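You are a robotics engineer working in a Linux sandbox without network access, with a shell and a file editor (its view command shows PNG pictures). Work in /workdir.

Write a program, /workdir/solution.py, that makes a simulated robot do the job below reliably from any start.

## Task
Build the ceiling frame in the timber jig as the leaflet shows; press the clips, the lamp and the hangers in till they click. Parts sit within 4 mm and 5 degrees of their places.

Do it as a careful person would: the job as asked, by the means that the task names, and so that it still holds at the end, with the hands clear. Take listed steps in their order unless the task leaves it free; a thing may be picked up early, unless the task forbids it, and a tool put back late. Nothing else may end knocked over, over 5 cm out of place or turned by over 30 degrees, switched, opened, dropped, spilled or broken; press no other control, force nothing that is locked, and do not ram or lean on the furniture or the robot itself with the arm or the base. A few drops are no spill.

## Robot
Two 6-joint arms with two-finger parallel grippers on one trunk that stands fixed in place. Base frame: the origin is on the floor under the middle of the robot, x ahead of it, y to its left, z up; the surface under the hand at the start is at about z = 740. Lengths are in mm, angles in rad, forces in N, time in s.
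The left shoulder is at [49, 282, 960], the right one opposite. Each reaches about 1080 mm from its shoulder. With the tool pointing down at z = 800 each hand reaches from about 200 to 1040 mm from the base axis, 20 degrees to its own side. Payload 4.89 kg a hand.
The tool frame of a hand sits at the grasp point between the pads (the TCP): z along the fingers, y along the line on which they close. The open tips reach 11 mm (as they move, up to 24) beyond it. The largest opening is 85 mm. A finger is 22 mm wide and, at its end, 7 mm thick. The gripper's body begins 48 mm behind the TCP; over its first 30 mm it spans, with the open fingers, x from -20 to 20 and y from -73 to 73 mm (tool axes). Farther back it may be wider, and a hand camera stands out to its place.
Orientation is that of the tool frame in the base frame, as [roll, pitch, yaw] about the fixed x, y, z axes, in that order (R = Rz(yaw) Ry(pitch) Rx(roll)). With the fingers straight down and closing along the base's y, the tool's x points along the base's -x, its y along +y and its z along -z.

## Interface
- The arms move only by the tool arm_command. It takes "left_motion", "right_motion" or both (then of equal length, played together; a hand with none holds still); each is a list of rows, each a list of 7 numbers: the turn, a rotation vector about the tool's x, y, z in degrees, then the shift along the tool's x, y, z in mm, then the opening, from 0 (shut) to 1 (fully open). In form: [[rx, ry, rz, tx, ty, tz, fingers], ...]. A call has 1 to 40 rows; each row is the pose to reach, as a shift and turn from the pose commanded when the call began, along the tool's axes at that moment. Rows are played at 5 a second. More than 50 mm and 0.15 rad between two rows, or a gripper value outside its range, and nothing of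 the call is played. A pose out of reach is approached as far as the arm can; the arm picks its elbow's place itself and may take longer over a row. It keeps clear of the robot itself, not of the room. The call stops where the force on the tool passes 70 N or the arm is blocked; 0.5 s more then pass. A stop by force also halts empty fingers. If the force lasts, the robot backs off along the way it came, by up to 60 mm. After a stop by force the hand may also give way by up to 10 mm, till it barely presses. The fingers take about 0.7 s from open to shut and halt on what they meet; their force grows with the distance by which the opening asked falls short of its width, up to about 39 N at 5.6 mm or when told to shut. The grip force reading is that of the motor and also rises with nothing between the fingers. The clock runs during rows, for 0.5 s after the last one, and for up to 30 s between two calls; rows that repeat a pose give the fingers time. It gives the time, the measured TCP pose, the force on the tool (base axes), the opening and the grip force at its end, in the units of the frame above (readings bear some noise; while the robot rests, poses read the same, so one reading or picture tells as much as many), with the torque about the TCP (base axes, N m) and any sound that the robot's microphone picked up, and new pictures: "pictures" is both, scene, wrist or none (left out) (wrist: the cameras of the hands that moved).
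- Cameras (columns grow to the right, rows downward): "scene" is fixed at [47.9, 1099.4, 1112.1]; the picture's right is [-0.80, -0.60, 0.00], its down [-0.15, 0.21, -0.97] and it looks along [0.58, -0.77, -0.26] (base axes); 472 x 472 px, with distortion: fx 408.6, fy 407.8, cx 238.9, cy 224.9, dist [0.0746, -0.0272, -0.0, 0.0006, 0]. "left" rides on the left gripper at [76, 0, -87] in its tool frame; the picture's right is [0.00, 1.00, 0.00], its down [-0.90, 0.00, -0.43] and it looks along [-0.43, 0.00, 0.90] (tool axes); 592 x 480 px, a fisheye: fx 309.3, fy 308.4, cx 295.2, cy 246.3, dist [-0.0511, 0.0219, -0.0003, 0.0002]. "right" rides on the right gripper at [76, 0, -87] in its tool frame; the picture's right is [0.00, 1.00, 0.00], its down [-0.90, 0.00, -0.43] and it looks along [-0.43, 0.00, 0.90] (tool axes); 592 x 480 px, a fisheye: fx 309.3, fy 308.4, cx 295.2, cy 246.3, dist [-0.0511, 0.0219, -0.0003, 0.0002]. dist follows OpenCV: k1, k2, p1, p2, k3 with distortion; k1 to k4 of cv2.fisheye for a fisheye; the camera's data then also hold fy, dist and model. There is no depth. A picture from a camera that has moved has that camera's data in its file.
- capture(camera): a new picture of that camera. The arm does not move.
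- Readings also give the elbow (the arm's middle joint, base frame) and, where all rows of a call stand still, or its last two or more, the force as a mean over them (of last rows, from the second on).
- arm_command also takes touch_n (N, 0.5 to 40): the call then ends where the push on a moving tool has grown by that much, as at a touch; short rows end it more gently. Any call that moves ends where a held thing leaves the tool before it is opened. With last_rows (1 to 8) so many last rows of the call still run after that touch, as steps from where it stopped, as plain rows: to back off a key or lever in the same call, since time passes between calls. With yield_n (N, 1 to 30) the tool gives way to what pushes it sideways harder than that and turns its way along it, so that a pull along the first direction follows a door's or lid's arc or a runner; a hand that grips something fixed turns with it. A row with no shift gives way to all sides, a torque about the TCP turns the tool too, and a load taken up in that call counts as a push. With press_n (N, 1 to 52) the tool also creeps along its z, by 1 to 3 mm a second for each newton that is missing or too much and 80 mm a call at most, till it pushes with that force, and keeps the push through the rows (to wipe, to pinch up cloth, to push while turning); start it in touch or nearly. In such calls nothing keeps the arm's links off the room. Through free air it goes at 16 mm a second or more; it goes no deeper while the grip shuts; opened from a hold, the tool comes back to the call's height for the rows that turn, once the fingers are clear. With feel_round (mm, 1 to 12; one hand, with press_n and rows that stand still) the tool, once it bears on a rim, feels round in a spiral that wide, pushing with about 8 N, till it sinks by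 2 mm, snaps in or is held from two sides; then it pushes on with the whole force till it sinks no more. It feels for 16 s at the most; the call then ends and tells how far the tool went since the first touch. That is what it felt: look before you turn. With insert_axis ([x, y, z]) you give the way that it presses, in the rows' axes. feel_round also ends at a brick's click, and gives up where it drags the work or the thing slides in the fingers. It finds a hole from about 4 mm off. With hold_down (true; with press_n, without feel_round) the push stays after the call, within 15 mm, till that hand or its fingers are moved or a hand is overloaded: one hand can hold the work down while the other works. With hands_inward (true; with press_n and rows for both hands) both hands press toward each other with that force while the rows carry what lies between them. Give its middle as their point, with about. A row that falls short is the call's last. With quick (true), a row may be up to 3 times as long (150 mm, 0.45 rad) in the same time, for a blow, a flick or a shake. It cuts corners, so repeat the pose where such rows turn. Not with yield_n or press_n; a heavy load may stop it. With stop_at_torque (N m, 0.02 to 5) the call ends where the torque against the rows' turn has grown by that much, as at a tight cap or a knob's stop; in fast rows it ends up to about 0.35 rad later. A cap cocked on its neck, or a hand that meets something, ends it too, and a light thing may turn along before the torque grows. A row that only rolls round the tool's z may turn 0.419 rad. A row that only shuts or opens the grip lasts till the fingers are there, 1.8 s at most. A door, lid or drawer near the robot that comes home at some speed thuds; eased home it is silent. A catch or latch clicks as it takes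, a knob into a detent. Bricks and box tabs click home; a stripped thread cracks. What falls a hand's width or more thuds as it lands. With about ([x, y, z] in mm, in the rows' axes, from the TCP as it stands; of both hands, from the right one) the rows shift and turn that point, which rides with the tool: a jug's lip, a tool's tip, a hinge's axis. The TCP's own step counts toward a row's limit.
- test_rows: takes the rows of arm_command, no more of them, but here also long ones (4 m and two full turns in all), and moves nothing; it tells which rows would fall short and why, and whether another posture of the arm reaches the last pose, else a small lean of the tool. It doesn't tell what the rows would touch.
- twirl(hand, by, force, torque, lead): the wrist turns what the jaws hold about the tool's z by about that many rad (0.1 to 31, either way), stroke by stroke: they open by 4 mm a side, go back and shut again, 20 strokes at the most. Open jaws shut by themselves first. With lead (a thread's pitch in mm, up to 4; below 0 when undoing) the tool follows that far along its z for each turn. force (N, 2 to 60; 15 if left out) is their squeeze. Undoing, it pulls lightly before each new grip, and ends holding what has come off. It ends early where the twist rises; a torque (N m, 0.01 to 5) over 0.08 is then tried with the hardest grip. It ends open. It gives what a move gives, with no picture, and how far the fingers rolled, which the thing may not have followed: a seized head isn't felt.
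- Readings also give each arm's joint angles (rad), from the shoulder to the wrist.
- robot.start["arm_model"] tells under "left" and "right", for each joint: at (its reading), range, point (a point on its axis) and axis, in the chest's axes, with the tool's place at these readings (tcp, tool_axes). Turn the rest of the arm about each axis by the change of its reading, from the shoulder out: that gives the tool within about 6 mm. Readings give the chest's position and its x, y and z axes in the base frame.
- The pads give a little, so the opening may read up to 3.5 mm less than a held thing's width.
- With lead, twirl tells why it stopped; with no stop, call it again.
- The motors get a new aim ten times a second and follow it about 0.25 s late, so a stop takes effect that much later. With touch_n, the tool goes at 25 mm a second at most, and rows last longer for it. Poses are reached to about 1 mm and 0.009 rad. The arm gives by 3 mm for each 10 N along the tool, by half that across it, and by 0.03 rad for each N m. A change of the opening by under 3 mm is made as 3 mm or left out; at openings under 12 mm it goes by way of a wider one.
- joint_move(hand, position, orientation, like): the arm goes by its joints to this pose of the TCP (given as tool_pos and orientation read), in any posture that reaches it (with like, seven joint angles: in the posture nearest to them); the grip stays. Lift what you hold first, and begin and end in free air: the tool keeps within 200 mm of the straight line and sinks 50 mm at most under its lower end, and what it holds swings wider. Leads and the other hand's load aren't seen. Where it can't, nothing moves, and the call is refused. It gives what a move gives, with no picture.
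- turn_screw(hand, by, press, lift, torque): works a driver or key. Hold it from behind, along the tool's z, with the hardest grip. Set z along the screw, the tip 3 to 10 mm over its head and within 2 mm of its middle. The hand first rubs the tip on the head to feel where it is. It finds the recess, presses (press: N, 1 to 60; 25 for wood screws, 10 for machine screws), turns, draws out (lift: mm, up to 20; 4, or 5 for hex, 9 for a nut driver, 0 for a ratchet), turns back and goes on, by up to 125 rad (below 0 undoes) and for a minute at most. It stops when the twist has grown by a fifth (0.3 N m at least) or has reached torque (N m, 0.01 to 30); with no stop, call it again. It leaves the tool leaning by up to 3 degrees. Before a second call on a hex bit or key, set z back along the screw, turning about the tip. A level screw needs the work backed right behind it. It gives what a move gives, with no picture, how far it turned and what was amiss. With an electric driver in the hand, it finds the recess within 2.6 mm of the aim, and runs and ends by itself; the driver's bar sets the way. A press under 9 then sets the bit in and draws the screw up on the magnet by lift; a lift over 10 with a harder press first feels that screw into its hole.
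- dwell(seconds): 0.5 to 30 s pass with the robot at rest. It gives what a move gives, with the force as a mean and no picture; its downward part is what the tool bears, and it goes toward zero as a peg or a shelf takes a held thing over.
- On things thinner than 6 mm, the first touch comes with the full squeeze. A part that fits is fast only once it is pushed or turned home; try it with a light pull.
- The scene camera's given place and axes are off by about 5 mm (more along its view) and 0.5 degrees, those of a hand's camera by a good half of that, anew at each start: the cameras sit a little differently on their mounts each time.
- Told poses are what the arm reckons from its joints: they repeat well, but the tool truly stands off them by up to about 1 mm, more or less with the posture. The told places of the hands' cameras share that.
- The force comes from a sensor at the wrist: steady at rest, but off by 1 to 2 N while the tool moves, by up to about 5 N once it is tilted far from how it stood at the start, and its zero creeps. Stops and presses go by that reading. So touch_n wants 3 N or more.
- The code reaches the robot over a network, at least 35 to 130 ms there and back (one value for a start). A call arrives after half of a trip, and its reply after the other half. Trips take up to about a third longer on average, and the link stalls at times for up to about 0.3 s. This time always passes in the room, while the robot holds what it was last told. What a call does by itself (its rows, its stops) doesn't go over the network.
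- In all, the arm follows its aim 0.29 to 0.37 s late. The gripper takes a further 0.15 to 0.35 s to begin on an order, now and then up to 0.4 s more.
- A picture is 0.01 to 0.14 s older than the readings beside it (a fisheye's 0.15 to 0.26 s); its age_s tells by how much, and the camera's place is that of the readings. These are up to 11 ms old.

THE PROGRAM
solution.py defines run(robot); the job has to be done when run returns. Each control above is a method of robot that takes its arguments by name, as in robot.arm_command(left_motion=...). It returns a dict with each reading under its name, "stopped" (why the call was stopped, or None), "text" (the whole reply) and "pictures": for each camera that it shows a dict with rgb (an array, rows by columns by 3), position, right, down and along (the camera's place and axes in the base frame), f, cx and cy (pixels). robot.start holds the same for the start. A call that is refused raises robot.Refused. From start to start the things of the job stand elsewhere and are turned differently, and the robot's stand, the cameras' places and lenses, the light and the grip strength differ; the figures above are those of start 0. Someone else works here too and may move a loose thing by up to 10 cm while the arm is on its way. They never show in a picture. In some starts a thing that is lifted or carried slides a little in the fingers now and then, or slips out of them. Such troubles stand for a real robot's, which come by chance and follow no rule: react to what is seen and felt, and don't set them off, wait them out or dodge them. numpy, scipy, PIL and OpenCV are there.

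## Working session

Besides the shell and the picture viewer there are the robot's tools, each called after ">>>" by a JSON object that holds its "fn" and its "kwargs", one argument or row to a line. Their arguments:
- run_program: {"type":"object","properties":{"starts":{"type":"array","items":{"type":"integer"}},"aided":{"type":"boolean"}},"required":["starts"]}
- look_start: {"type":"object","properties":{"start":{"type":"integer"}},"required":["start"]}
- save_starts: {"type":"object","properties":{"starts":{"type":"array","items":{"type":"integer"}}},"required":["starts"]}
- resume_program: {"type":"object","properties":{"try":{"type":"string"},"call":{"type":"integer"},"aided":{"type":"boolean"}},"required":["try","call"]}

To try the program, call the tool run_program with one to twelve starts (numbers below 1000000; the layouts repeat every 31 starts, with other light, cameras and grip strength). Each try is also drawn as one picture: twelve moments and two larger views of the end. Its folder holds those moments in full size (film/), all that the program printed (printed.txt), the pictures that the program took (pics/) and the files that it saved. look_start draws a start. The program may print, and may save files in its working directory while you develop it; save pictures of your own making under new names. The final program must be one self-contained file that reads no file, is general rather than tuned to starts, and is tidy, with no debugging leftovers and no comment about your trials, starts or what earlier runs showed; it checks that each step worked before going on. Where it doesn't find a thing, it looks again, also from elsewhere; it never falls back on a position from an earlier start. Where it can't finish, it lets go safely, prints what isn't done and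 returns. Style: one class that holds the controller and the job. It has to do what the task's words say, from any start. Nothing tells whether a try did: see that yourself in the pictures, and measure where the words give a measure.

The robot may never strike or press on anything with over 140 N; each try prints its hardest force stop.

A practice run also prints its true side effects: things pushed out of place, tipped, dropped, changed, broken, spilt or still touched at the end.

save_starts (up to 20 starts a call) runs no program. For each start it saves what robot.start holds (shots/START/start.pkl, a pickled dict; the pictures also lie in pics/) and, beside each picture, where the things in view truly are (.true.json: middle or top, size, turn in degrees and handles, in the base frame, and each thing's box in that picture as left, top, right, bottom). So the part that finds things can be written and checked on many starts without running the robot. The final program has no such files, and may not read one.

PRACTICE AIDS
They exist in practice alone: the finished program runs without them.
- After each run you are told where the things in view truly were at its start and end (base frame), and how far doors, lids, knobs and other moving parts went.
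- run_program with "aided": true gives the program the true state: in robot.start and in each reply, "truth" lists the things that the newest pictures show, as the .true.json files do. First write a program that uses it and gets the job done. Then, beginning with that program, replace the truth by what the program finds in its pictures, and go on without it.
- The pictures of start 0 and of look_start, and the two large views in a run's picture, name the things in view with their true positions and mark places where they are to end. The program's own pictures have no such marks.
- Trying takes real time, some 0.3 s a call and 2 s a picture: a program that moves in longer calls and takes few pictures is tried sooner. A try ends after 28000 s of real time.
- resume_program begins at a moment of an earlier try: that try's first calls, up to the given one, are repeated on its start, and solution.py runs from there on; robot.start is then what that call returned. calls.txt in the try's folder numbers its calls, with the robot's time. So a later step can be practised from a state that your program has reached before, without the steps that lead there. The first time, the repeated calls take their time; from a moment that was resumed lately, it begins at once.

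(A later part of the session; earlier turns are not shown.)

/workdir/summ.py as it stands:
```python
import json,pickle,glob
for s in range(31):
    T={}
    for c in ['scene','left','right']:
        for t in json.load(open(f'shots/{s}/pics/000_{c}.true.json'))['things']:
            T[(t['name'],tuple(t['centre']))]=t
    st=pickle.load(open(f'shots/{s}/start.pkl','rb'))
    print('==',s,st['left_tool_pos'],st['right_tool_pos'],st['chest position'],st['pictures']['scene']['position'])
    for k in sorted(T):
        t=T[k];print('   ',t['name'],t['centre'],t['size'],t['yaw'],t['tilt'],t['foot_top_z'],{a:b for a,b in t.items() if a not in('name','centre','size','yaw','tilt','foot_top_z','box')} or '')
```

View /workdir/v/sc0.png

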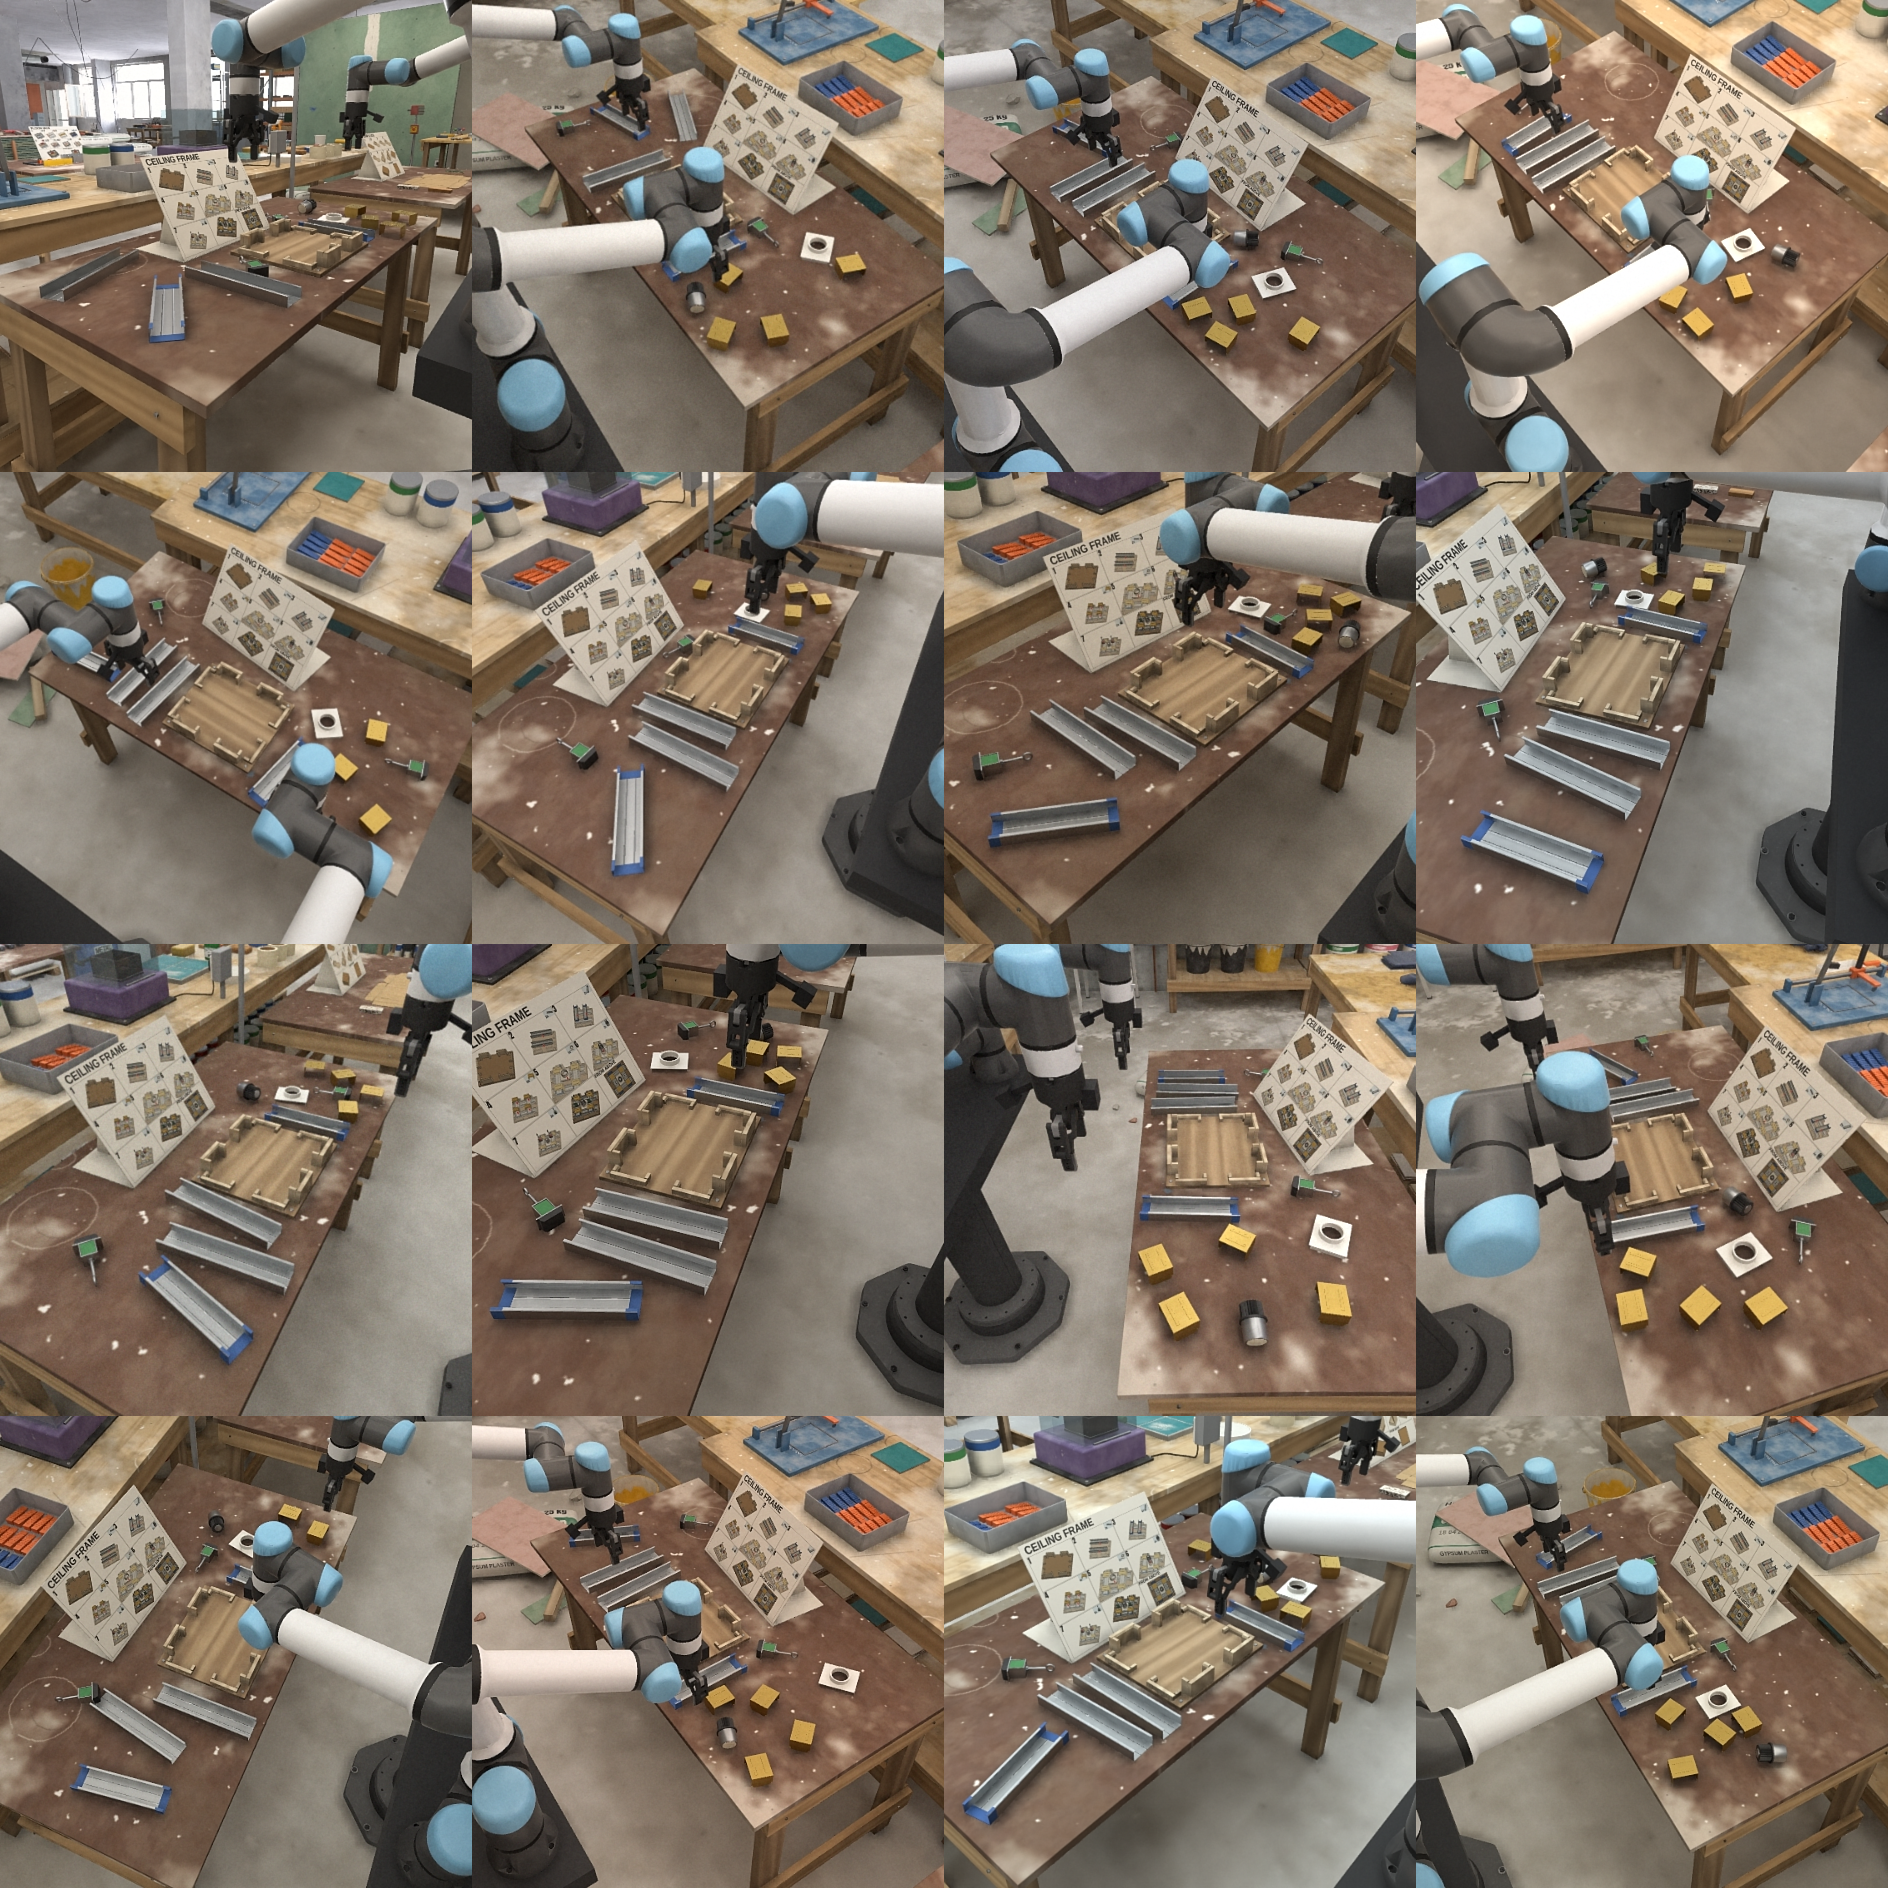

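>>> {"fn": "look_start", "kwargs": {
  "start": 10
}}

```text
time: 0.0
left_tool_pos: [545.3, 129.7, 997.5]
left_orientation: [-3.141, 0.0, 3.14]
left_ft_force: [0.0, 0.0, 0.0]
left_torque: [0.0, 0.0, 0.0]
left_grip_width: 85.1
left_finger_force: 0.0
left_joint angles: [0.3, 0.195, 0.0, 1.733, 1.929, 1.571, 0.298]
left_elbow: [137.1, 389.0, 1377.0]
right_tool_pos: [508.0, -326.8, 1064.4]
right_orientation: [3.141, 0.0, -3.141]
right_ft_force: [0.0, 0.0, 0.0]
right_torque: [0.0, 0.0, 0.0]
right_grip_width: 85.1
right_finger_force: 0.0
right_joint angles: [-0.093, -0.112, 0.0, 1.876, 1.766, 1.571, -0.093]
right_elbow: [13.9, -409.0, 1382.0]
chest position: [0.1, 0.0, 960.2]
chest axes: [[1.0, 0.0, 0.0], [0.0, 1.0, 0.0], [0.0, 0.0, 1.0]]
pictures: runs/003_start10/pics/000_scene.png, runs/003_start10/pics/000_right.png, runs/003_start10/pics/000_left.png
```

```bash
cd /workdir; python3 summ.py > summ.txt; sed -n 171,420p summ.txt | cut -c1-110; grep -c leaflet summ.txt; grep leaflet summ.txt
```

```text
== 13 [555.1, 70.4, 1067.7] [510.3, -382.4, 997.1] [-0.1, 0.1, 960.1] [   31.  -1186.   2150.7]
    blue-ended channel [670.0, -224.0, 753.0] [240.0, 60.0, 27.0] 0.0 0 [740.0, 767.0] 
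    blue-ended channel [740.0, 512.0, 753.0] [240.0, 60.0, 27.0] 154.0 0 [740.0, 767.0] 
    ceiling hanger [900.0, -254.0, 756.0] [32.0, 56.0, 120.0] 85.0 90 [740.0, 772.0] 
    ceiling hanger [1046.0, 392.0, 756.0] [32.0, 56.0, 120.0] 89.0 90 [740.0, 772.0] 
    cross clip [614.0, -540.0, 760.0] [67.0, 54.0, 41.0] -111.0 0 [740.0, 781.0] 
    cross clip [657.0, -308.0, 760.0] [67.0, 54.0, 41.0] 177.0 0 [740.0, 781.0] 
    cross clip [759.0, -376.0, 760.0] [67.0, 54.0, 41.0] -158.0 0 [740.0, 781.0] 
    cross clip [768.0, -522.0, 760.0] [67.0, 54.0, 41.0] -140.0 0 [740.0, 781.0] 
    lamp bracket [986.0, -422.0, 753.0] [80.0, 100.0, 26.0] 36.0 0 [740.0, 766.0] 
    long channel [706.0, 322.0, 753.0] [280.0, 60.0, 27.0] 1.0 0 [740.0, 767.0] 
    long channel [711.0, 218.0, 753.0] [280.0, 60.0, 27.0] 4.0 0 [740.0, 767.0] 
    spot lamp [611.0, -409.0, 767.0] [54.0, 54.0, 70.0] -115.0 83 [736.0, 798.0] 
== 14 [559.6, 299.4, 1045.9] [677.6, -352.8, 1062.2] [0.0, 0.0, 959.9] [ -34.1 1137.2 1706.7]
    blue-ended channel [707.0, -16.0, 753.0] [240.0, 60.0, 27.0] 0.0 0 [740.0, 767.0] 
    blue-ended channel [763.0, 701.0, 753.0] [240.0, 60.0, 27.0] 104.0 0 [740.0, 767.0] 
    ceiling hanger [983.0, -106.0, 756.0] [32.0, 56.0, 120.0] 82.0 90 [740.0, 772.0] 
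    ceiling hanger [999.0, 495.0, 756.0] [32.0, 56.0, 120.0] -126.0 90 [740.0, 772.0] 
    cross clip [655.0, -107.0, 760.0] [67.0, 54.0, 41.0] 7.0 0 [740.0, 781.0] 
    cross clip [720.0, -383.0, 760.0] [67.0, 54.0, 41.0] -55.0 0 [740.0, 781.0] 
    cross clip [762.0, -117.0, 760.0] [67.0, 54.0, 41.0] -26.0 0 [740.0, 781.0] 
    cross clip [1065.0, -209.0, 760.0] [67.0, 54.0, 41.0] -172.0 0 [740.0, 781.0] 
    lamp bracket [732.0, -233.0, 753.0] [80.0, 100.0, 26.0] 7.0 0 [740.0, 766.0] 
    long channel [758.0, 418.0, 753.0] [280.0, 60.0, 27.0] 1.0 0 [740.0, 767.0] 
    long channel [762.0, 510.0, 753.0] [280.0, 60.0, 27.0] 4.0 0 [740.0, 767.0] 
    spot lamp [839.0, -232.0, 767.0] [54.0, 54.0, 70.0] 88.0 83 [736.0, 798.0] 
== 15 [651.6, 301.2, 1015.6] [641.2, -224.2, 1098.2] [0.1, -0.1, 960.0] [  235.9 -1029.1  2207.8]
    blue-ended channel [768.0, -61.0, 753.0] [240.0, 60.0, 27.0] -2.0 0 [740.0, 767.0] 
    blue-ended channel [814.0, 619.0, 753.0] [240.0, 60.0, 27.0] -165.0 0 [740.0, 767.0] 
    ceiling hanger [1004.0, 374.0, 756.0] [32.0, 56.0, 120.0] 75.0 90 [740.0, 772.0] 
    ceiling hanger [1011.0, -56.0, 756.0] [32.0, 56.0, 120.0] 78.0 90 [740.0, 772.0] 
    cross clip [706.0, -321.0, 760.0] [67.0, 54.0, 41.0] -16.0 0 [740.0, 781.0] 
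    cross clip [763.0, -159.0, 760.0] [67.0, 54.0, 41.0] -159.0 0 [740.0, 781.0] 
    cross clip [843.0, -278.0, 760.0] [67.0, 54.0, 41.0] -73.0 0 [740.0, 781.0] 
    cross clip [928.0, -278.0, 760.0] [67.0, 54.0, 41.0] -92.0 0 [740.0, 781.0] 
    lamp bracket [905.0, -177.0, 753.0] [80.0, 100.0, 26.0] -92.0 0 [740.0, 766.0] 
    long channel [784.0, 460.0, 753.0] [280.0, 60.0, 27.0] -1.0 0 [740.0, 767.0] 
    long channel [821.0, 370.0, 753.0] [280.0, 60.0, 27.0] 0.0 0 [740.0, 767.0] 
    spot lamp [928.0, -390.0, 767.0] [54.0, 54.0, 70.0] -24.0 83 [736.0, 798.0] 
== 16 [542.9, 140.0, 1069.6] [665.1, -374.2, 1101.5] [-0.0, -0.1, 960.0] [ 238.5 1228.4 1756.9]
    blue-ended channel [753.0, -63.0, 753.0] [240.0, 60.0, 27.0] -3.0 0 [740.0, 767.0] 
    blue-ended channel [827.0, 673.0, 753.0] [240.0, 60.0, 27.0] -165.0 0 [740.0, 767.0] 
    ceiling hanger [1038.0, -179.0, 756.0] [32.0, 56.0, 120.0] 82.0 90 [740.0, 772.0] 
    ceiling hanger [1104.0, 485.0, 756.0] [32.0, 56.0, 120.0] -177.0 90 [740.0, 772.0] 
    cross clip [637.0, -208.0, 760.0] [67.0, 54.0, 41.0] 66.0 0 [740.0, 781.0] 
    cross clip [652.0, -342.0, 760.0] [67.0, 54.0, 41.0] -23.0 0 [740.0, 781.0] 
    cross clip [747.0, -218.0, 760.0] [67.0, 54.0, 41.0] -95.0 0 [740.0, 781.0] 
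    cross clip [753.0, -355.0, 760.0] [67.0, 54.0, 41.0] -123.0 0 [740.0, 781.0] 
    lamp bracket [906.0, -211.0, 753.0] [80.0, 100.0, 26.0] -119.0 0 [740.0, 766.0] 
    long channel [759.0, 495.0, 753.0] [280.0, 60.0, 27.0] 10.0 0 [740.0, 767.0] 
    long channel [766.0, 378.0, 753.0] [280.0, 60.0, 27.0] -1.0 0 [740.0, 767.0] 
    spot lamp [937.0, -349.0, 767.0] [54.0, 54.0, 70.0] 50.0 83 [736.0, 798.0] 
== 17 [527.2, 190.5, 1097.3] [575.1, -270.7, 1070.0] [0.2, 0.1, 960.1] [ 364.5  150.5 1976.9]
    blue-ended channel [647.0, -85.0, 753.0] [240.0, 60.0, 27.0] -4.0 0 [740.0, 767.0] 
    blue-ended channel [686.0, 651.0, 753.0] [240.0, 60.0, 27.0] -45.0 0 [740.0, 767.0] 
    ceiling hanger [648.0, -225.0, 756.0] [32.0, 56.0, 120.0] 87.0 90 [740.0, 772.0] 
    ceiling hanger [948.0, 620.0, 756.0] [32.0, 56.0, 120.0] 69.0 90 [740.0, 772.0] 
    cross clip [520.0, 76.0, 761.0] [67.0, 54.0, 41.0] -98.0 1 [740.0, 782.0] 
    cross clip [528.0, -207.0, 760.0] [67.0, 54.0, 41.0] -174.0 0 [740.0, 781.0] 
    cross clip [620.0, -344.0, 760.0] [67.0, 54.0, 41.0] 91.0 0 [740.0, 781.0] 
    cross clip [773.0, -296.0, 760.0] [67.0, 54.0, 41.0] 81.0 0 [740.0, 781.0] 
    lamp bracket [847.0, -161.0, 753.0] [80.0, 100.0, 26.0] 96.0 0 [740.0, 766.0] 
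    long channel [629.0, 373.0, 753.0] [280.0, 60.0, 27.0] 1.0 0 [740.0, 767.0] 
    long channel [682.0, 474.0, 753.0] [280.0, 60.0, 27.0] -2.0 0 [740.0, 767.0] 
    spot lamp [711.0, -411.0, 767.0] [54.0, 54.0, 70.0] -73.0 83 [736.0, 798.0] 
== 18 [546.3, 126.0, 1087.4] [529.4, -401.6, 1100.6] [-0.1, 0.1, 960.0] [-161.  1273.5 1855.8]
    blue-ended channel [712.0, -209.0, 753.0] [240.0, 60.0, 27.0] -3.0 0 [740.0, 767.0] 
    blue-ended channel [718.0, 483.0, 753.0] [240.0, 60.0, 27.0] 15.0 0 [740.0, 767.0] 
    ceiling hanger [1003.0, 308.0, 756.0] [32.0, 56.0, 120.0] -119.0 90 [740.0, 772.0] 
    ceiling hanger [1024.0, -310.0, 756.0] [32.0, 56.0, 120.0] -61.0 90 [740.0, 772.0] 
    cross clip [612.0, -464.0, 760.0] [67.0, 54.0, 41.0] 106.0 0 [740.0, 781.0] 
    cross clip [634.0, -365.0, 760.0] [67.0, 54.0, 41.0] 10.0 0 [740.0, 781.0] 
    cross clip [710.0, -523.0, 760.0] [67.0, 54.0, 41.0] -12.0 0 [740.0, 781.0] 
    cross clip [851.0, -509.0, 760.0] [67.0, 54.0, 41.0] 110.0 0 [740.0, 781.0] 
    lamp bracket [827.0, -322.0, 753.0] [80.0, 100.0, 26.0] -105.0 0 [740.0, 766.0] 
    long channel [761.0, 319.0, 753.0] [280.0, 60.0, 27.0] 0.0 0 [740.0, 767.0] 
    long channel [768.0, 224.0, 753.0] [280.0, 60.0, 27.0] 3.0 0 [740.0, 767.0] 
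    spot lamp [943.0, -494.0, 767.0] [54.0, 54.0, 70.0] 74.0 83 [736.0, 798.0] 
== 19 [555.7, 74.4, 1059.8] [505.6, -332.5, 1039.3] [0.1, 0.0, 959.9] [ 334.8  786.9 1603.8]
    blue-ended channel [718.0, 572.0, 753.0] [240.0, 60.0, 27.0] 27.0 0 [740.0, 767.0] 
    blue-ended channel [793.0, -179.0, 753.0] [240.0, 60.0, 27.0] 179.0 0 [740.0, 767.0] 
    ceiling hanger [981.0, 32.0, 756.0] [32.0, 56.0, 120.0] 80.0 90 [740.0, 772.0] 
    ceiling hanger [990.0, 300.0, 756.0] [32.0, 56.0, 120.0] -67.0 90 [740.0, 772.0] 
    cross clip [613.0, -145.0, 760.0] [67.0, 54.0, 41.0] 94.0 0 [740.0, 781.0] 
    cross clip [627.0, -263.0, 760.0] [67.0, 54.0, 41.0] 1.0 0 [740.0, 781.0] 
    cross clip [683.0, -374.0, 760.0] [67.0, 54.0, 41.0] -77.0 0 [740.0, 781.0] 
    cross clip [862.0, -423.0, 760.0] [67.0, 54.0, 41.0] 59.0 0 [740.0, 781.0] 
    lamp bracket [909.0, -289.0, 753.0] [80.0, 100.0, 26.0] 99.0 0 [740.0, 766.0] 
    long channel [774.0, 384.0, 753.0] [280.0, 60.0, 27.0] 11.0 0 [740.0, 767.0] 
    long channel [782.0, 266.0, 753.0] [280.0, 60.0, 27.0] -5.0 0 [740.0, 767.0] 
    spot lamp [1037.0, -361.0, 767.0] [54.0, 54.0, 70.0] -174.0 83 [736.0, 798.0] 
== 20 [514.4, 223.4, 1103.2] [585.9, -197.4, 1036.8] [-0.0, 0.2, 960.0] [ 528.5  926.8 1653.7]
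    blue-ended channel [736.0, 636.0, 753.0] [240.0, 60.0, 27.0] 117.0 0 [740.0, 767.0] 
    blue-ended channel [738.0, -72.0, 753.0] [240.0, 60.0, 27.0] -1.0 0 [740.0, 767.0] 
    ceiling hanger [924.0, -23.0, 756.0] [32.0, 56.0, 120.0] 142.0 90 [740.0, 772.0] 
    ceiling hanger [1023.0, 575.0, 756.0] [32.0, 56.0, 120.0] 122.0 90 [740.0, 772.0] 
    cross clip [619.0, -260.0, 760.0] [67.0, 54.0, 41.0] -89.0 0 [740.0, 781.0] 
    cross clip [710.0, -176.0, 760.0] [67.0, 54.0, 41.0] -76.0 0 [740.0, 781.0] 
    cross clip [819.0, -183.0, 760.0] [67.0, 54.0, 41.0] -6.0 0 [740.0, 781.0] 
    cross clip [938.0, -230.0, 760.0] [67.0, 54.0, 41.0] 28.0 0 [740.0, 781.0] 
    lamp bracket [751.0, -368.0, 753.0] [80.0, 100.0, 26.0] -169.0 0 [740.0, 766.0] 
    long channel [768.0, 366.0, 753.0] [280.0, 60.0, 27.0] -3.0 0 [740.0, 767.0] 
    long channel [832.0, 458.0, 753.0] [280.0, 60.0, 27.0] -179.0 0 [740.0, 767.0] 
    spot lamp [735.0, -269.0, 767.0] [54.0, 54.0, 70.0] 179.0 83 [736.0, 798.0] 
== 21 [536.0, 163.8, 1041.4] [670.6, -373.1, 1017.1] [-0.0, -0.1, 959.9] [ 367.6  788.2 2073. ]
    blue-ended channel [660.0, -179.0, 753.0] [240.0, 60.0, 27.0] 1.0 0 [740.0, 767.0] 
    blue-ended channel [696.0, 553.0, 753.0] [240.0, 60.0, 27.0] 162.0 0 [740.0, 767.0] 
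    ceiling hanger [903.0, 499.0, 756.0] [32.0, 56.0, 120.0] -33.0 90 [740.0, 772.0] 
    ceiling hanger [1022.0, -165.0, 756.0] [32.0, 56.0, 120.0] -44.0 90 [740.0, 772.0] 
    cross clip [596.0, -276.0, 760.0] [67.0, 54.0, 41.0] -97.0 0 [740.0, 781.0] 
    cross clip [606.0, -365.0, 760.0] [67.0, 54.0, 41.0] -88.0 0 [740.0, 781.0] 
    cross clip [684.0, -455.0, 760.0] [67.0, 54.0, 41.0] -160.0 0 [740.0, 781.0] 
    cross clip [706.0, -315.0, 760.0] [67.0, 54.0, 41.0] -86.0 0 [740.0, 781.0] 
    lamp bracket [1007.0, -331.0, 753.0] [80.0, 100.0, 26.0] -161.0 0 [740.0, 766.0] 
    long channel [756.0, 266.0, 753.0] [280.0, 60.0, 27.0] -7.0 0 [740.0, 767.0] 
    long channel [767.0, 373.0, 753.0] [280.0, 60.0, 27.0] -6.0 0 [740.0, 767.0] 
    spot lamp [806.0, -282.0, 767.0] [54.0, 54.0, 70.0] 54.0 83 [736.0, 798.0] 
== 22 [556.3, 67.7, 1041.6] [646.4, -386.6, 1091.1] [-0.1, 0.0, 960.0] [  319.6 -1080.4  2248.1]
    blue-ended channel [743.0, -210.0, 753.0] [240.0, 60.0, 27.0] 1.0 0 [740.0, 767.0] 
    blue-ended channel [862.0, 531.0, 753.0] [240.0, 60.0, 27.0] 0.0 0 [740.0, 767.0] 
    ceiling hanger [1055.0, 343.0, 756.0] [32.0, 56.0, 120.0] -6.0 90 [740.0, 772.0] 
    ceiling hanger [1070.0, -249.0, 756.0] [32.0, 56.0, 120.0] 179.0 90 [740.0, 772.0] 
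    cross clip [640.0, -324.0, 760.0] [67.0, 54.0, 41.0] 32.0 0 [740.0, 781.0] 
    cross clip [655.0, -488.0, 760.0] [67.0, 54.0, 41.0] 53.0 0 [740.0, 781.0] 
    cross clip [834.0, -426.0, 760.0] [67.0, 54.0, 41.0] -1.0 0 [740.0, 781.0] 
    cross clip [968.0, -474.0, 760.0] [67.0, 54.0, 41.0] 27.0 0 [740.0, 781.0] 
    lamp bracket [908.0, -321.0, 753.0] [80.0, 100.0, 26.0] -25.0 0 [740.0, 766.0] 
    long channel [770.0, 314.0, 753.0] [280.0, 60.0, 27.0] 1.0 0 [740.0, 767.0] 
    long channel [824.0, 225.0, 753.0] [280.0, 60.0, 27.0] 4.0 0 [740.0, 767.0] 
    spot lamp [748.0, -328.0, 767.0] [54.0, 54.0, 70.0] 25.0 83 [736.0, 798.0] 
== 23 [615.4, 159.2, 1054.9] [599.0, -319.0, 1024.6] [-0.2, 0.1, 960.0] [-203.3 1072.5 1650.1]
    blue-ended channel [745.0, 648.0, 753.0] [240.0, 60.0, 27.0] -107.0 0 [740.0, 767.0] 
    blue-ended channel [825.0, -394.0, 753.0] [240.0, 60.0, 27.0] -159.0 0 [740.0, 767.0] 
    ceiling hanger [880.0, -38.0, 756.0] [32.0, 56.0, 120.0] -170.0 90 [740.0, 772.0] 
    ceiling hanger [901.0, 676.0, 756.0] [32.0, 56.0, 120.0] 137.0 90 [740.0, 772.0] 
    cross clip [643.0, -380.0, 760.0] [67.0, 54.0, 41.0] 31.0 0 [740.0, 781.0] 
    cross clip [680.0, -73.0, 760.0] [67.0, 54.0, 41.0] -83.0 0 [740.0, 781.0] 
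    cross clip [692.0, -231.0, 760.0] [67.0, 54.0, 41.0] -68.0 0 [740.0, 781.0] 
    cross clip [767.0, -116.0, 760.0] [67.0, 54.0, 41.0] -104.0 0 [740.0, 781.0] 
    lamp bracket [937.0, -229.0, 753.0] [80.0, 100.0, 26.0] -86.0 0 [740.0, 766.0] 
    long channel [747.0, 464.0, 753.0] [280.0, 60.0, 27.0] -180.0 0 [740.0, 767.0] 
    long channel [810.0, 364.0, 753.0] [280.0, 60.0, 27.0] -1.0 0 [740.0, 767.0] 
    spot lamp [886.0, -131.0, 767.0] [54.0, 54.0, 70.0] -77.0 83 [736.0, 798.0] 
== 24 [588.2, 195.6, 1088.3] [540.3, -268.0, 1079.6] [-0.0, -0.2, 959.9] [ 632.3 -679.4 1514.6]
    blue-ended channel [703.0, -48.0, 753.0] [240.0, 60.0, 27.0] -6.0 0 [740.0, 767.0] 
    blue-ended channel [742.0, 655.0, 753.0] [240.0, 60.0, 27.0] -124.0 0 [740.0, 767.0] 
    ceiling hanger [852.0, 474.0, 756.0] [32.0, 56.0, 120.0] 77.0 90 [740.0, 772.0] 
    ceiling hanger [1020.0, -139.0, 756.0] [32.0, 56.0, 120.0] -177.0 90 [740.0, 772.0] 
    cross clip [645.0, -193.0, 760.0] [67.0, 54.0, 41.0] 33.0 0 [740.0, 781.0] 
    cross clip [667.0, -325.0, 760.0] [67.0, 54.0, 41.0] 114.0 0 [740.0, 781.0] 
    cross clip [738.0, -179.0, 760.0] [67.0, 54.0, 41.0] -86.0 0 [740.0, 781.0] 
    cross clip [849.0, -329.0, 760.0] [67.0, 54.0, 41.0] 95.0 0 [740.0, 781.0] 
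    lamp bracket [840.0, -215.0, 753.0] [80.0, 100.0, 26.0] -89.0 0 [740.0, 766.0] 
    long channel [758.0, 359.0, 753.0] [280.0, 60.0, 27.0] -2.0 0 [740.0, 767.0] 
    long channel [983.0, 588.0, 753.0] [280.0, 60.0, 27.0] -68.0 0 [740.0, 767.0] 
    spot lamp [896.0, -45.0, 767.0] [54.0, 54.0, 70.0] 42.0 83 [736.0, 798.0] 
== 25 [617.5, 151.6, 1005.4] [579.0, -331.8, 1025.2] [0.2, -0.0, 960.2] [  73.2 1998.1 2049.7]
    blue-ended channel [780.0, -113.0, 753.0] [240.0, 60.0, 27.0] -7.0 0 [740.0, 767.0] 
    blue-ended channel [850.0, 495.0, 753.0] [240.0, 60.0, 27.0] -15.0 0 [740.0, 767.0] 
    ceiling hanger [881.0, -395.0, 756.0] [32.0, 56.0, 120.0] -73.0 90 [740.0, 772.0] 
    ceiling hanger [974.0, 314.0, 756.0] [32.0, 56.0, 120.0] -92.0 90 [740.0, 772.0] 
    cross clip [684.0, -253.0, 760.0] [67.0, 54.0, 41.0] -175.0 0 [740.0, 781.0] 
    cross clip [750.0, -419.0, 760.0] [67.0, 54.0, 41.0] -157.0 0 [740.0, 781.0] 
    cross clip [806.0, -311.0, 760.0] [67.0, 54.0, 41.0] -178.0 0 [740.0, 781.0] 
    cross clip [814.0, -224.0, 760.0] [67.0, 54.0, 41.0] 33.0 0 [740.0, 781.0] 
    lamp bracket [1031.0, -313.0, 753.0] [80.0, 100.0, 26.0] -117.0 0 [740.0, 766.0] 
    long channel [807.0, 355.0, 753.0] [280.0, 60.0, 27.0] 15.0 0 [740.0, 767.0] 
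    long channel [842.0, 624.0, 753.0] [280.0, 60.0, 27.0] 3.0 0 [740.0, 767.0] 
    spot lamp [976.0, -438.0, 767.0] [54.0, 54.0, 70.0] -146.0 83 [736.0, 798.0] 
== 26 [692.0, 317.2, 1035.3] [551.4, -231.9, 1075.8] [-0.2, 0.1, 960.0] [   5.9  931.1 1095.7]
    blue-ended channel [663.0, -70.0, 753.0] [240.0, 60.0, 27.0] -4.0 0 [740.0, 767.0] 
    blue-ended channel [689.0, 683.0, 753.0] [240.0, 60.0, 27.0] 1.0 0 [740.0, 767.0] 
    ceiling hanger [969.0, -174.0, 756.0] [32.0, 56.0, 120.0] 18.0 90 [740.0, 772.0] 
    ceiling hanger [989.0, 542.0, 756.0] [32.0, 56.0, 120.0] 47.0 90 [740.0, 772.0] 
    cross clip [587.0, -167.0, 760.0] [67.0, 54.0, 41.0] -105.0 0 [740.0, 781.0] 
    cross clip [591.0, -319.0, 760.0] [67.0, 54.0, 41.0] 138.0 0 [740.0, 781.0] 
    cross clip [690.0, -199.0, 760.0] [67.0, 54.0, 41.0] -81.0 0 [740.0, 781.0] 
    cross clip [735.0, -361.0, 760.0] [67.0, 54.0, 41.0] -119.0 0 [740.0, 781.0] 
    lamp bracket [804.0, -191.0, 753.0] [80.0, 100.0, 26.0] -73.0 0 [740.0, 766.0] 
    leaflet [1053.0, 221.0, 873.0] [420.0, 193.0, 265.0] -88.0 0 [740.0, 1005.0] 
    long channel [720.0, 372.0, 753.0] [280.0, 60.0, 27.0] -1.0 0 [740.0, 767.0] 
    long channel [735.0, 501.0, 753.0] [280.0, 60.0, 27.0] 159.0 0 [740.0, 767.0] 
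    spot lamp [877.0, -329.0, 767.0] [54.0, 54.0, 70.0] 91.0 83 [736.0, 798.0] 
== 27 [544.6, 308.1, 999.2] [580.1, -170.9, 1093.5] [0.0, -0.0, 960.0] [ 581.9  968.4 1609.4]
    blue-ended channel [738.0, -22.0, 753.0] [240.0, 60.0, 27.0] -1.0 0 [740.0, 767.0] 
    blue-ended channel [739.0, 666.0, 753.0] [240.0, 60.0, 27.0] 160.0 0 [740.0, 767.0] 
    ceiling hanger [752.0, -117.0, 756.0] [32.0, 56.0, 120.0] -106.0 90 [740.0, 772.0] 
    ceiling hanger [1045.0, 658.0, 756.0] [32.0, 56.0, 120.0] 135.0 90 [740.0, 772.0] 
    cross clip [645.0, -192.0, 760.0] [67.0, 54.0, 41.0] -94.0 0 [740.0, 781.0] 
    cross clip [647.0, -342.0, 760.0] [67.0, 54.0, 41.0] 129.0 0 [740.0, 781.0] 
    cross clip [853.0, -345.0, 760.0] [67.0, 54.0, 41.0] -49.0 0 [740.0, 781.0] 
    cross clip [923.0, -232.0, 760.0] [67.0, 54.0, 41.0] -10.0 0 [740.0, 781.0] 
    lamp bracket [876.0, -116.0, 753.0] [80.0, 100.0, 26.0] -89.0 0 [740.0, 766.0] 
    long channel [757.0, 538.0, 753.0] [280.0, 60.0, 27.0] 1.0 0 [740.0, 767.0] 
    long channel [824.0, 421.0, 753.0] [280.0, 60.0, 27.0] -1.0 0 [740.0, 767.0] 
    spot lamp [784.0, -218.0, 767.0] [54.0, 54.0, 70.0] 125.0 83 [736.0, 798.0] 
== 28 [686.5, 261.8, 1002.5] [507.1, -238.3, 1036.8] [0.0, 0.1, 959.9] [ 431.2 -402.5 1733.3]
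    blue-ended channel [712.0, 628.0, 753.0] [240.0, 60.0, 27.0] 8.0 0 [740.0, 767.0] 
    blue-ended channel [770.0, -56.0, 753.0] [240.0, 60.0, 27.0] -2.0 0 [740.0, 767.0] 
    ceiling hanger [1039.0, -221.0, 756.0] [32.0, 56.0, 120.0] -41.0 90 [740.0, 772.0] 
    ceiling hanger [1083.0, 582.0, 756.0] [32.0, 56.0, 120.0] 146.0 90 [740.0, 772.0] 
    cross clip [655.0, -322.0, 760.0] [67.0, 54.0, 41.0] 169.0 0 [740.0, 781.0] 
    cross clip [707.0, -171.0, 760.0] [67.0, 54.0, 41.0] 162.0 0 [740.0, 781.0] 
    cross clip [815.0, -334.0, 760.0] [67.0, 54.0, 41.0] -95.0 0 [740.0, 781.0] 
    cross clip [900.0, -350.0, 760.0] [67.0, 54.0, 41.0] -178.0 0 [740.0, 781.0] 
    lamp bracket [907.0, -198.0, 753.0] [80.0, 100.0, 26.0] 1.0 0 [740.0, 766.0] 
    long channel [784.0, 512.0, 753.0] [280.0, 60.0, 27.0] -2.0 0 [740.0, 767.0] 
    long channel [804.0, 409.0, 753.0] [280.0, 60.0, 27.0] -2.0 0 [740.0, 767.0] 
    spot lamp [1018.0, -107.0, 767.0] [54.0, 54.0, 70.0] 166.0 83 [736.0, 798.0] 
== 29 [671.2, 286.0, 1030.5] [599.7, -230.1, 1075.4] [-0.2, -0.0, 959.9] [ 299.4 1072.4 1511.8]
    blue-ended channel [686.0, 679.0, 753.0] [240.0, 60.0, 27.0] -131.0 0 [740.0, 767.0] 
    blue-ended channel [719.0, -24.0, 753.0] [240.0, 60.0, 27.0] -7.0 0 [740.0, 767.0] 
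    ceiling hanger [939.0, 672.0, 756.0] [32.0, 56.0, 120.0] 167.0 90 [740.0, 772.0] 
    ceiling hanger [948.0, 21.0, 756.0] [32.0, 56.0, 120.0] 72.0 90 [740.0, 772.0] 
    cross clip [605.0, -271.0, 760.0] [67.0, 54.0, 41.0] 97.0 0 [740.0, 781.0] 
    cross clip [673.0, -130.0, 760.0] [67.0, 54.0, 41.0] 143.0 0 [740.0, 781.0] 
    cross clip [693.0, -265.0, 760.0] [67.0, 54.0, 41.0] -130.0 0 [740.0, 781.0] 
    cross clip [803.0, -277.0, 760.0] [67.0, 54.0, 41.0] -95.0 0 [740.0, 781.0] 
    lamp bracket [905.0, -157.0, 753.0] [80.0, 100.0, 26.0] -95.0 0 [740.0, 766.0] 
    long channel [775.0, 522.0, 753.0] [280.0, 60.0, 27.0] 0.0 0 [740.0, 767.0] 
    long channel [804.0, 416.0, 753.0] [280.0, 60.0, 27.0] -5.0 0 [740.0, 767.0] 
    spot lamp [944.0, -269.0, 767.0] [54.0, 54.0, 70.0] -95.0 83 [736.0, 798.0] 
== 30 [559.4, 42.8, 1069.4] [608.1, -423.1, 1023.0] [-0.0, -0.0, 960.0] [ -57.8 1034.4 1662.7]
    blue-ended channel [613.0, -184.0, 753.0] [240.0, 60.0, 27.0] 1.0 0 [740.0, 767.0] 
    blue-ended channel [948.0, 512.0, 753.0] [240.0, 60.0, 27.0] -85.0 0 [740.0, 767.0] 
    ceiling hanger [596.0, 479.0, 756.0] [32.0, 56.0, 120.0] 76.0 90 [740.0, 772.0] 
    ceiling hanger [843.0, -153.0, 756.0] [32.0, 56.0, 120.0] 47.0 90 [740.0, 772.0] 
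    cross clip [585.0, -284.0, 760.0] [67.0, 54.0, 41.0] 58.0 0 [740.0, 781.0] 
    cross clip [637.0, -421.0, 760.0] [67.0, 54.0, 41.0] -103.0 0 [740.0, 781.0] 
    cross clip [681.0, -303.0, 760.0] [67.0, 54.0, 41.0] 92.0 0 [740.0, 781.0] 
    cross clip [784.0, -510.0, 760.0] [67.0, 54.0, 41.0] 19.0 0 [740.0, 781.0] 
    lamp bracket [843.0, -299.0, 753.0] [80.0, 100.0, 26.0] -90.0 0 [740.0, 766.0] 
    long channel [678.0, 265.0, 753.0] [280.0, 60.0, 27.0] -2.0 0 [740.0, 767.0] 
    long channel [729.0, 508.0, 753.0] [280.0, 60.0, 27.0] 101.0 0 [740.0, 767.0] 
    spot lamp [1002.0, -205.0, 767.0] [54.0, 54.0, 70.0] 95.0 83 [736.0, 798.0] 
2
    leaflet [873.0, 173.0, 873.0] [420.0, 193.0, 265.0] -89.0 0 [740.0, 1005.0] 
    leaflet [1053.0, 221.0, 873.0] [420.0, 193.0, 265.0] -88.0 0 [740.0, 1005.0] 
```

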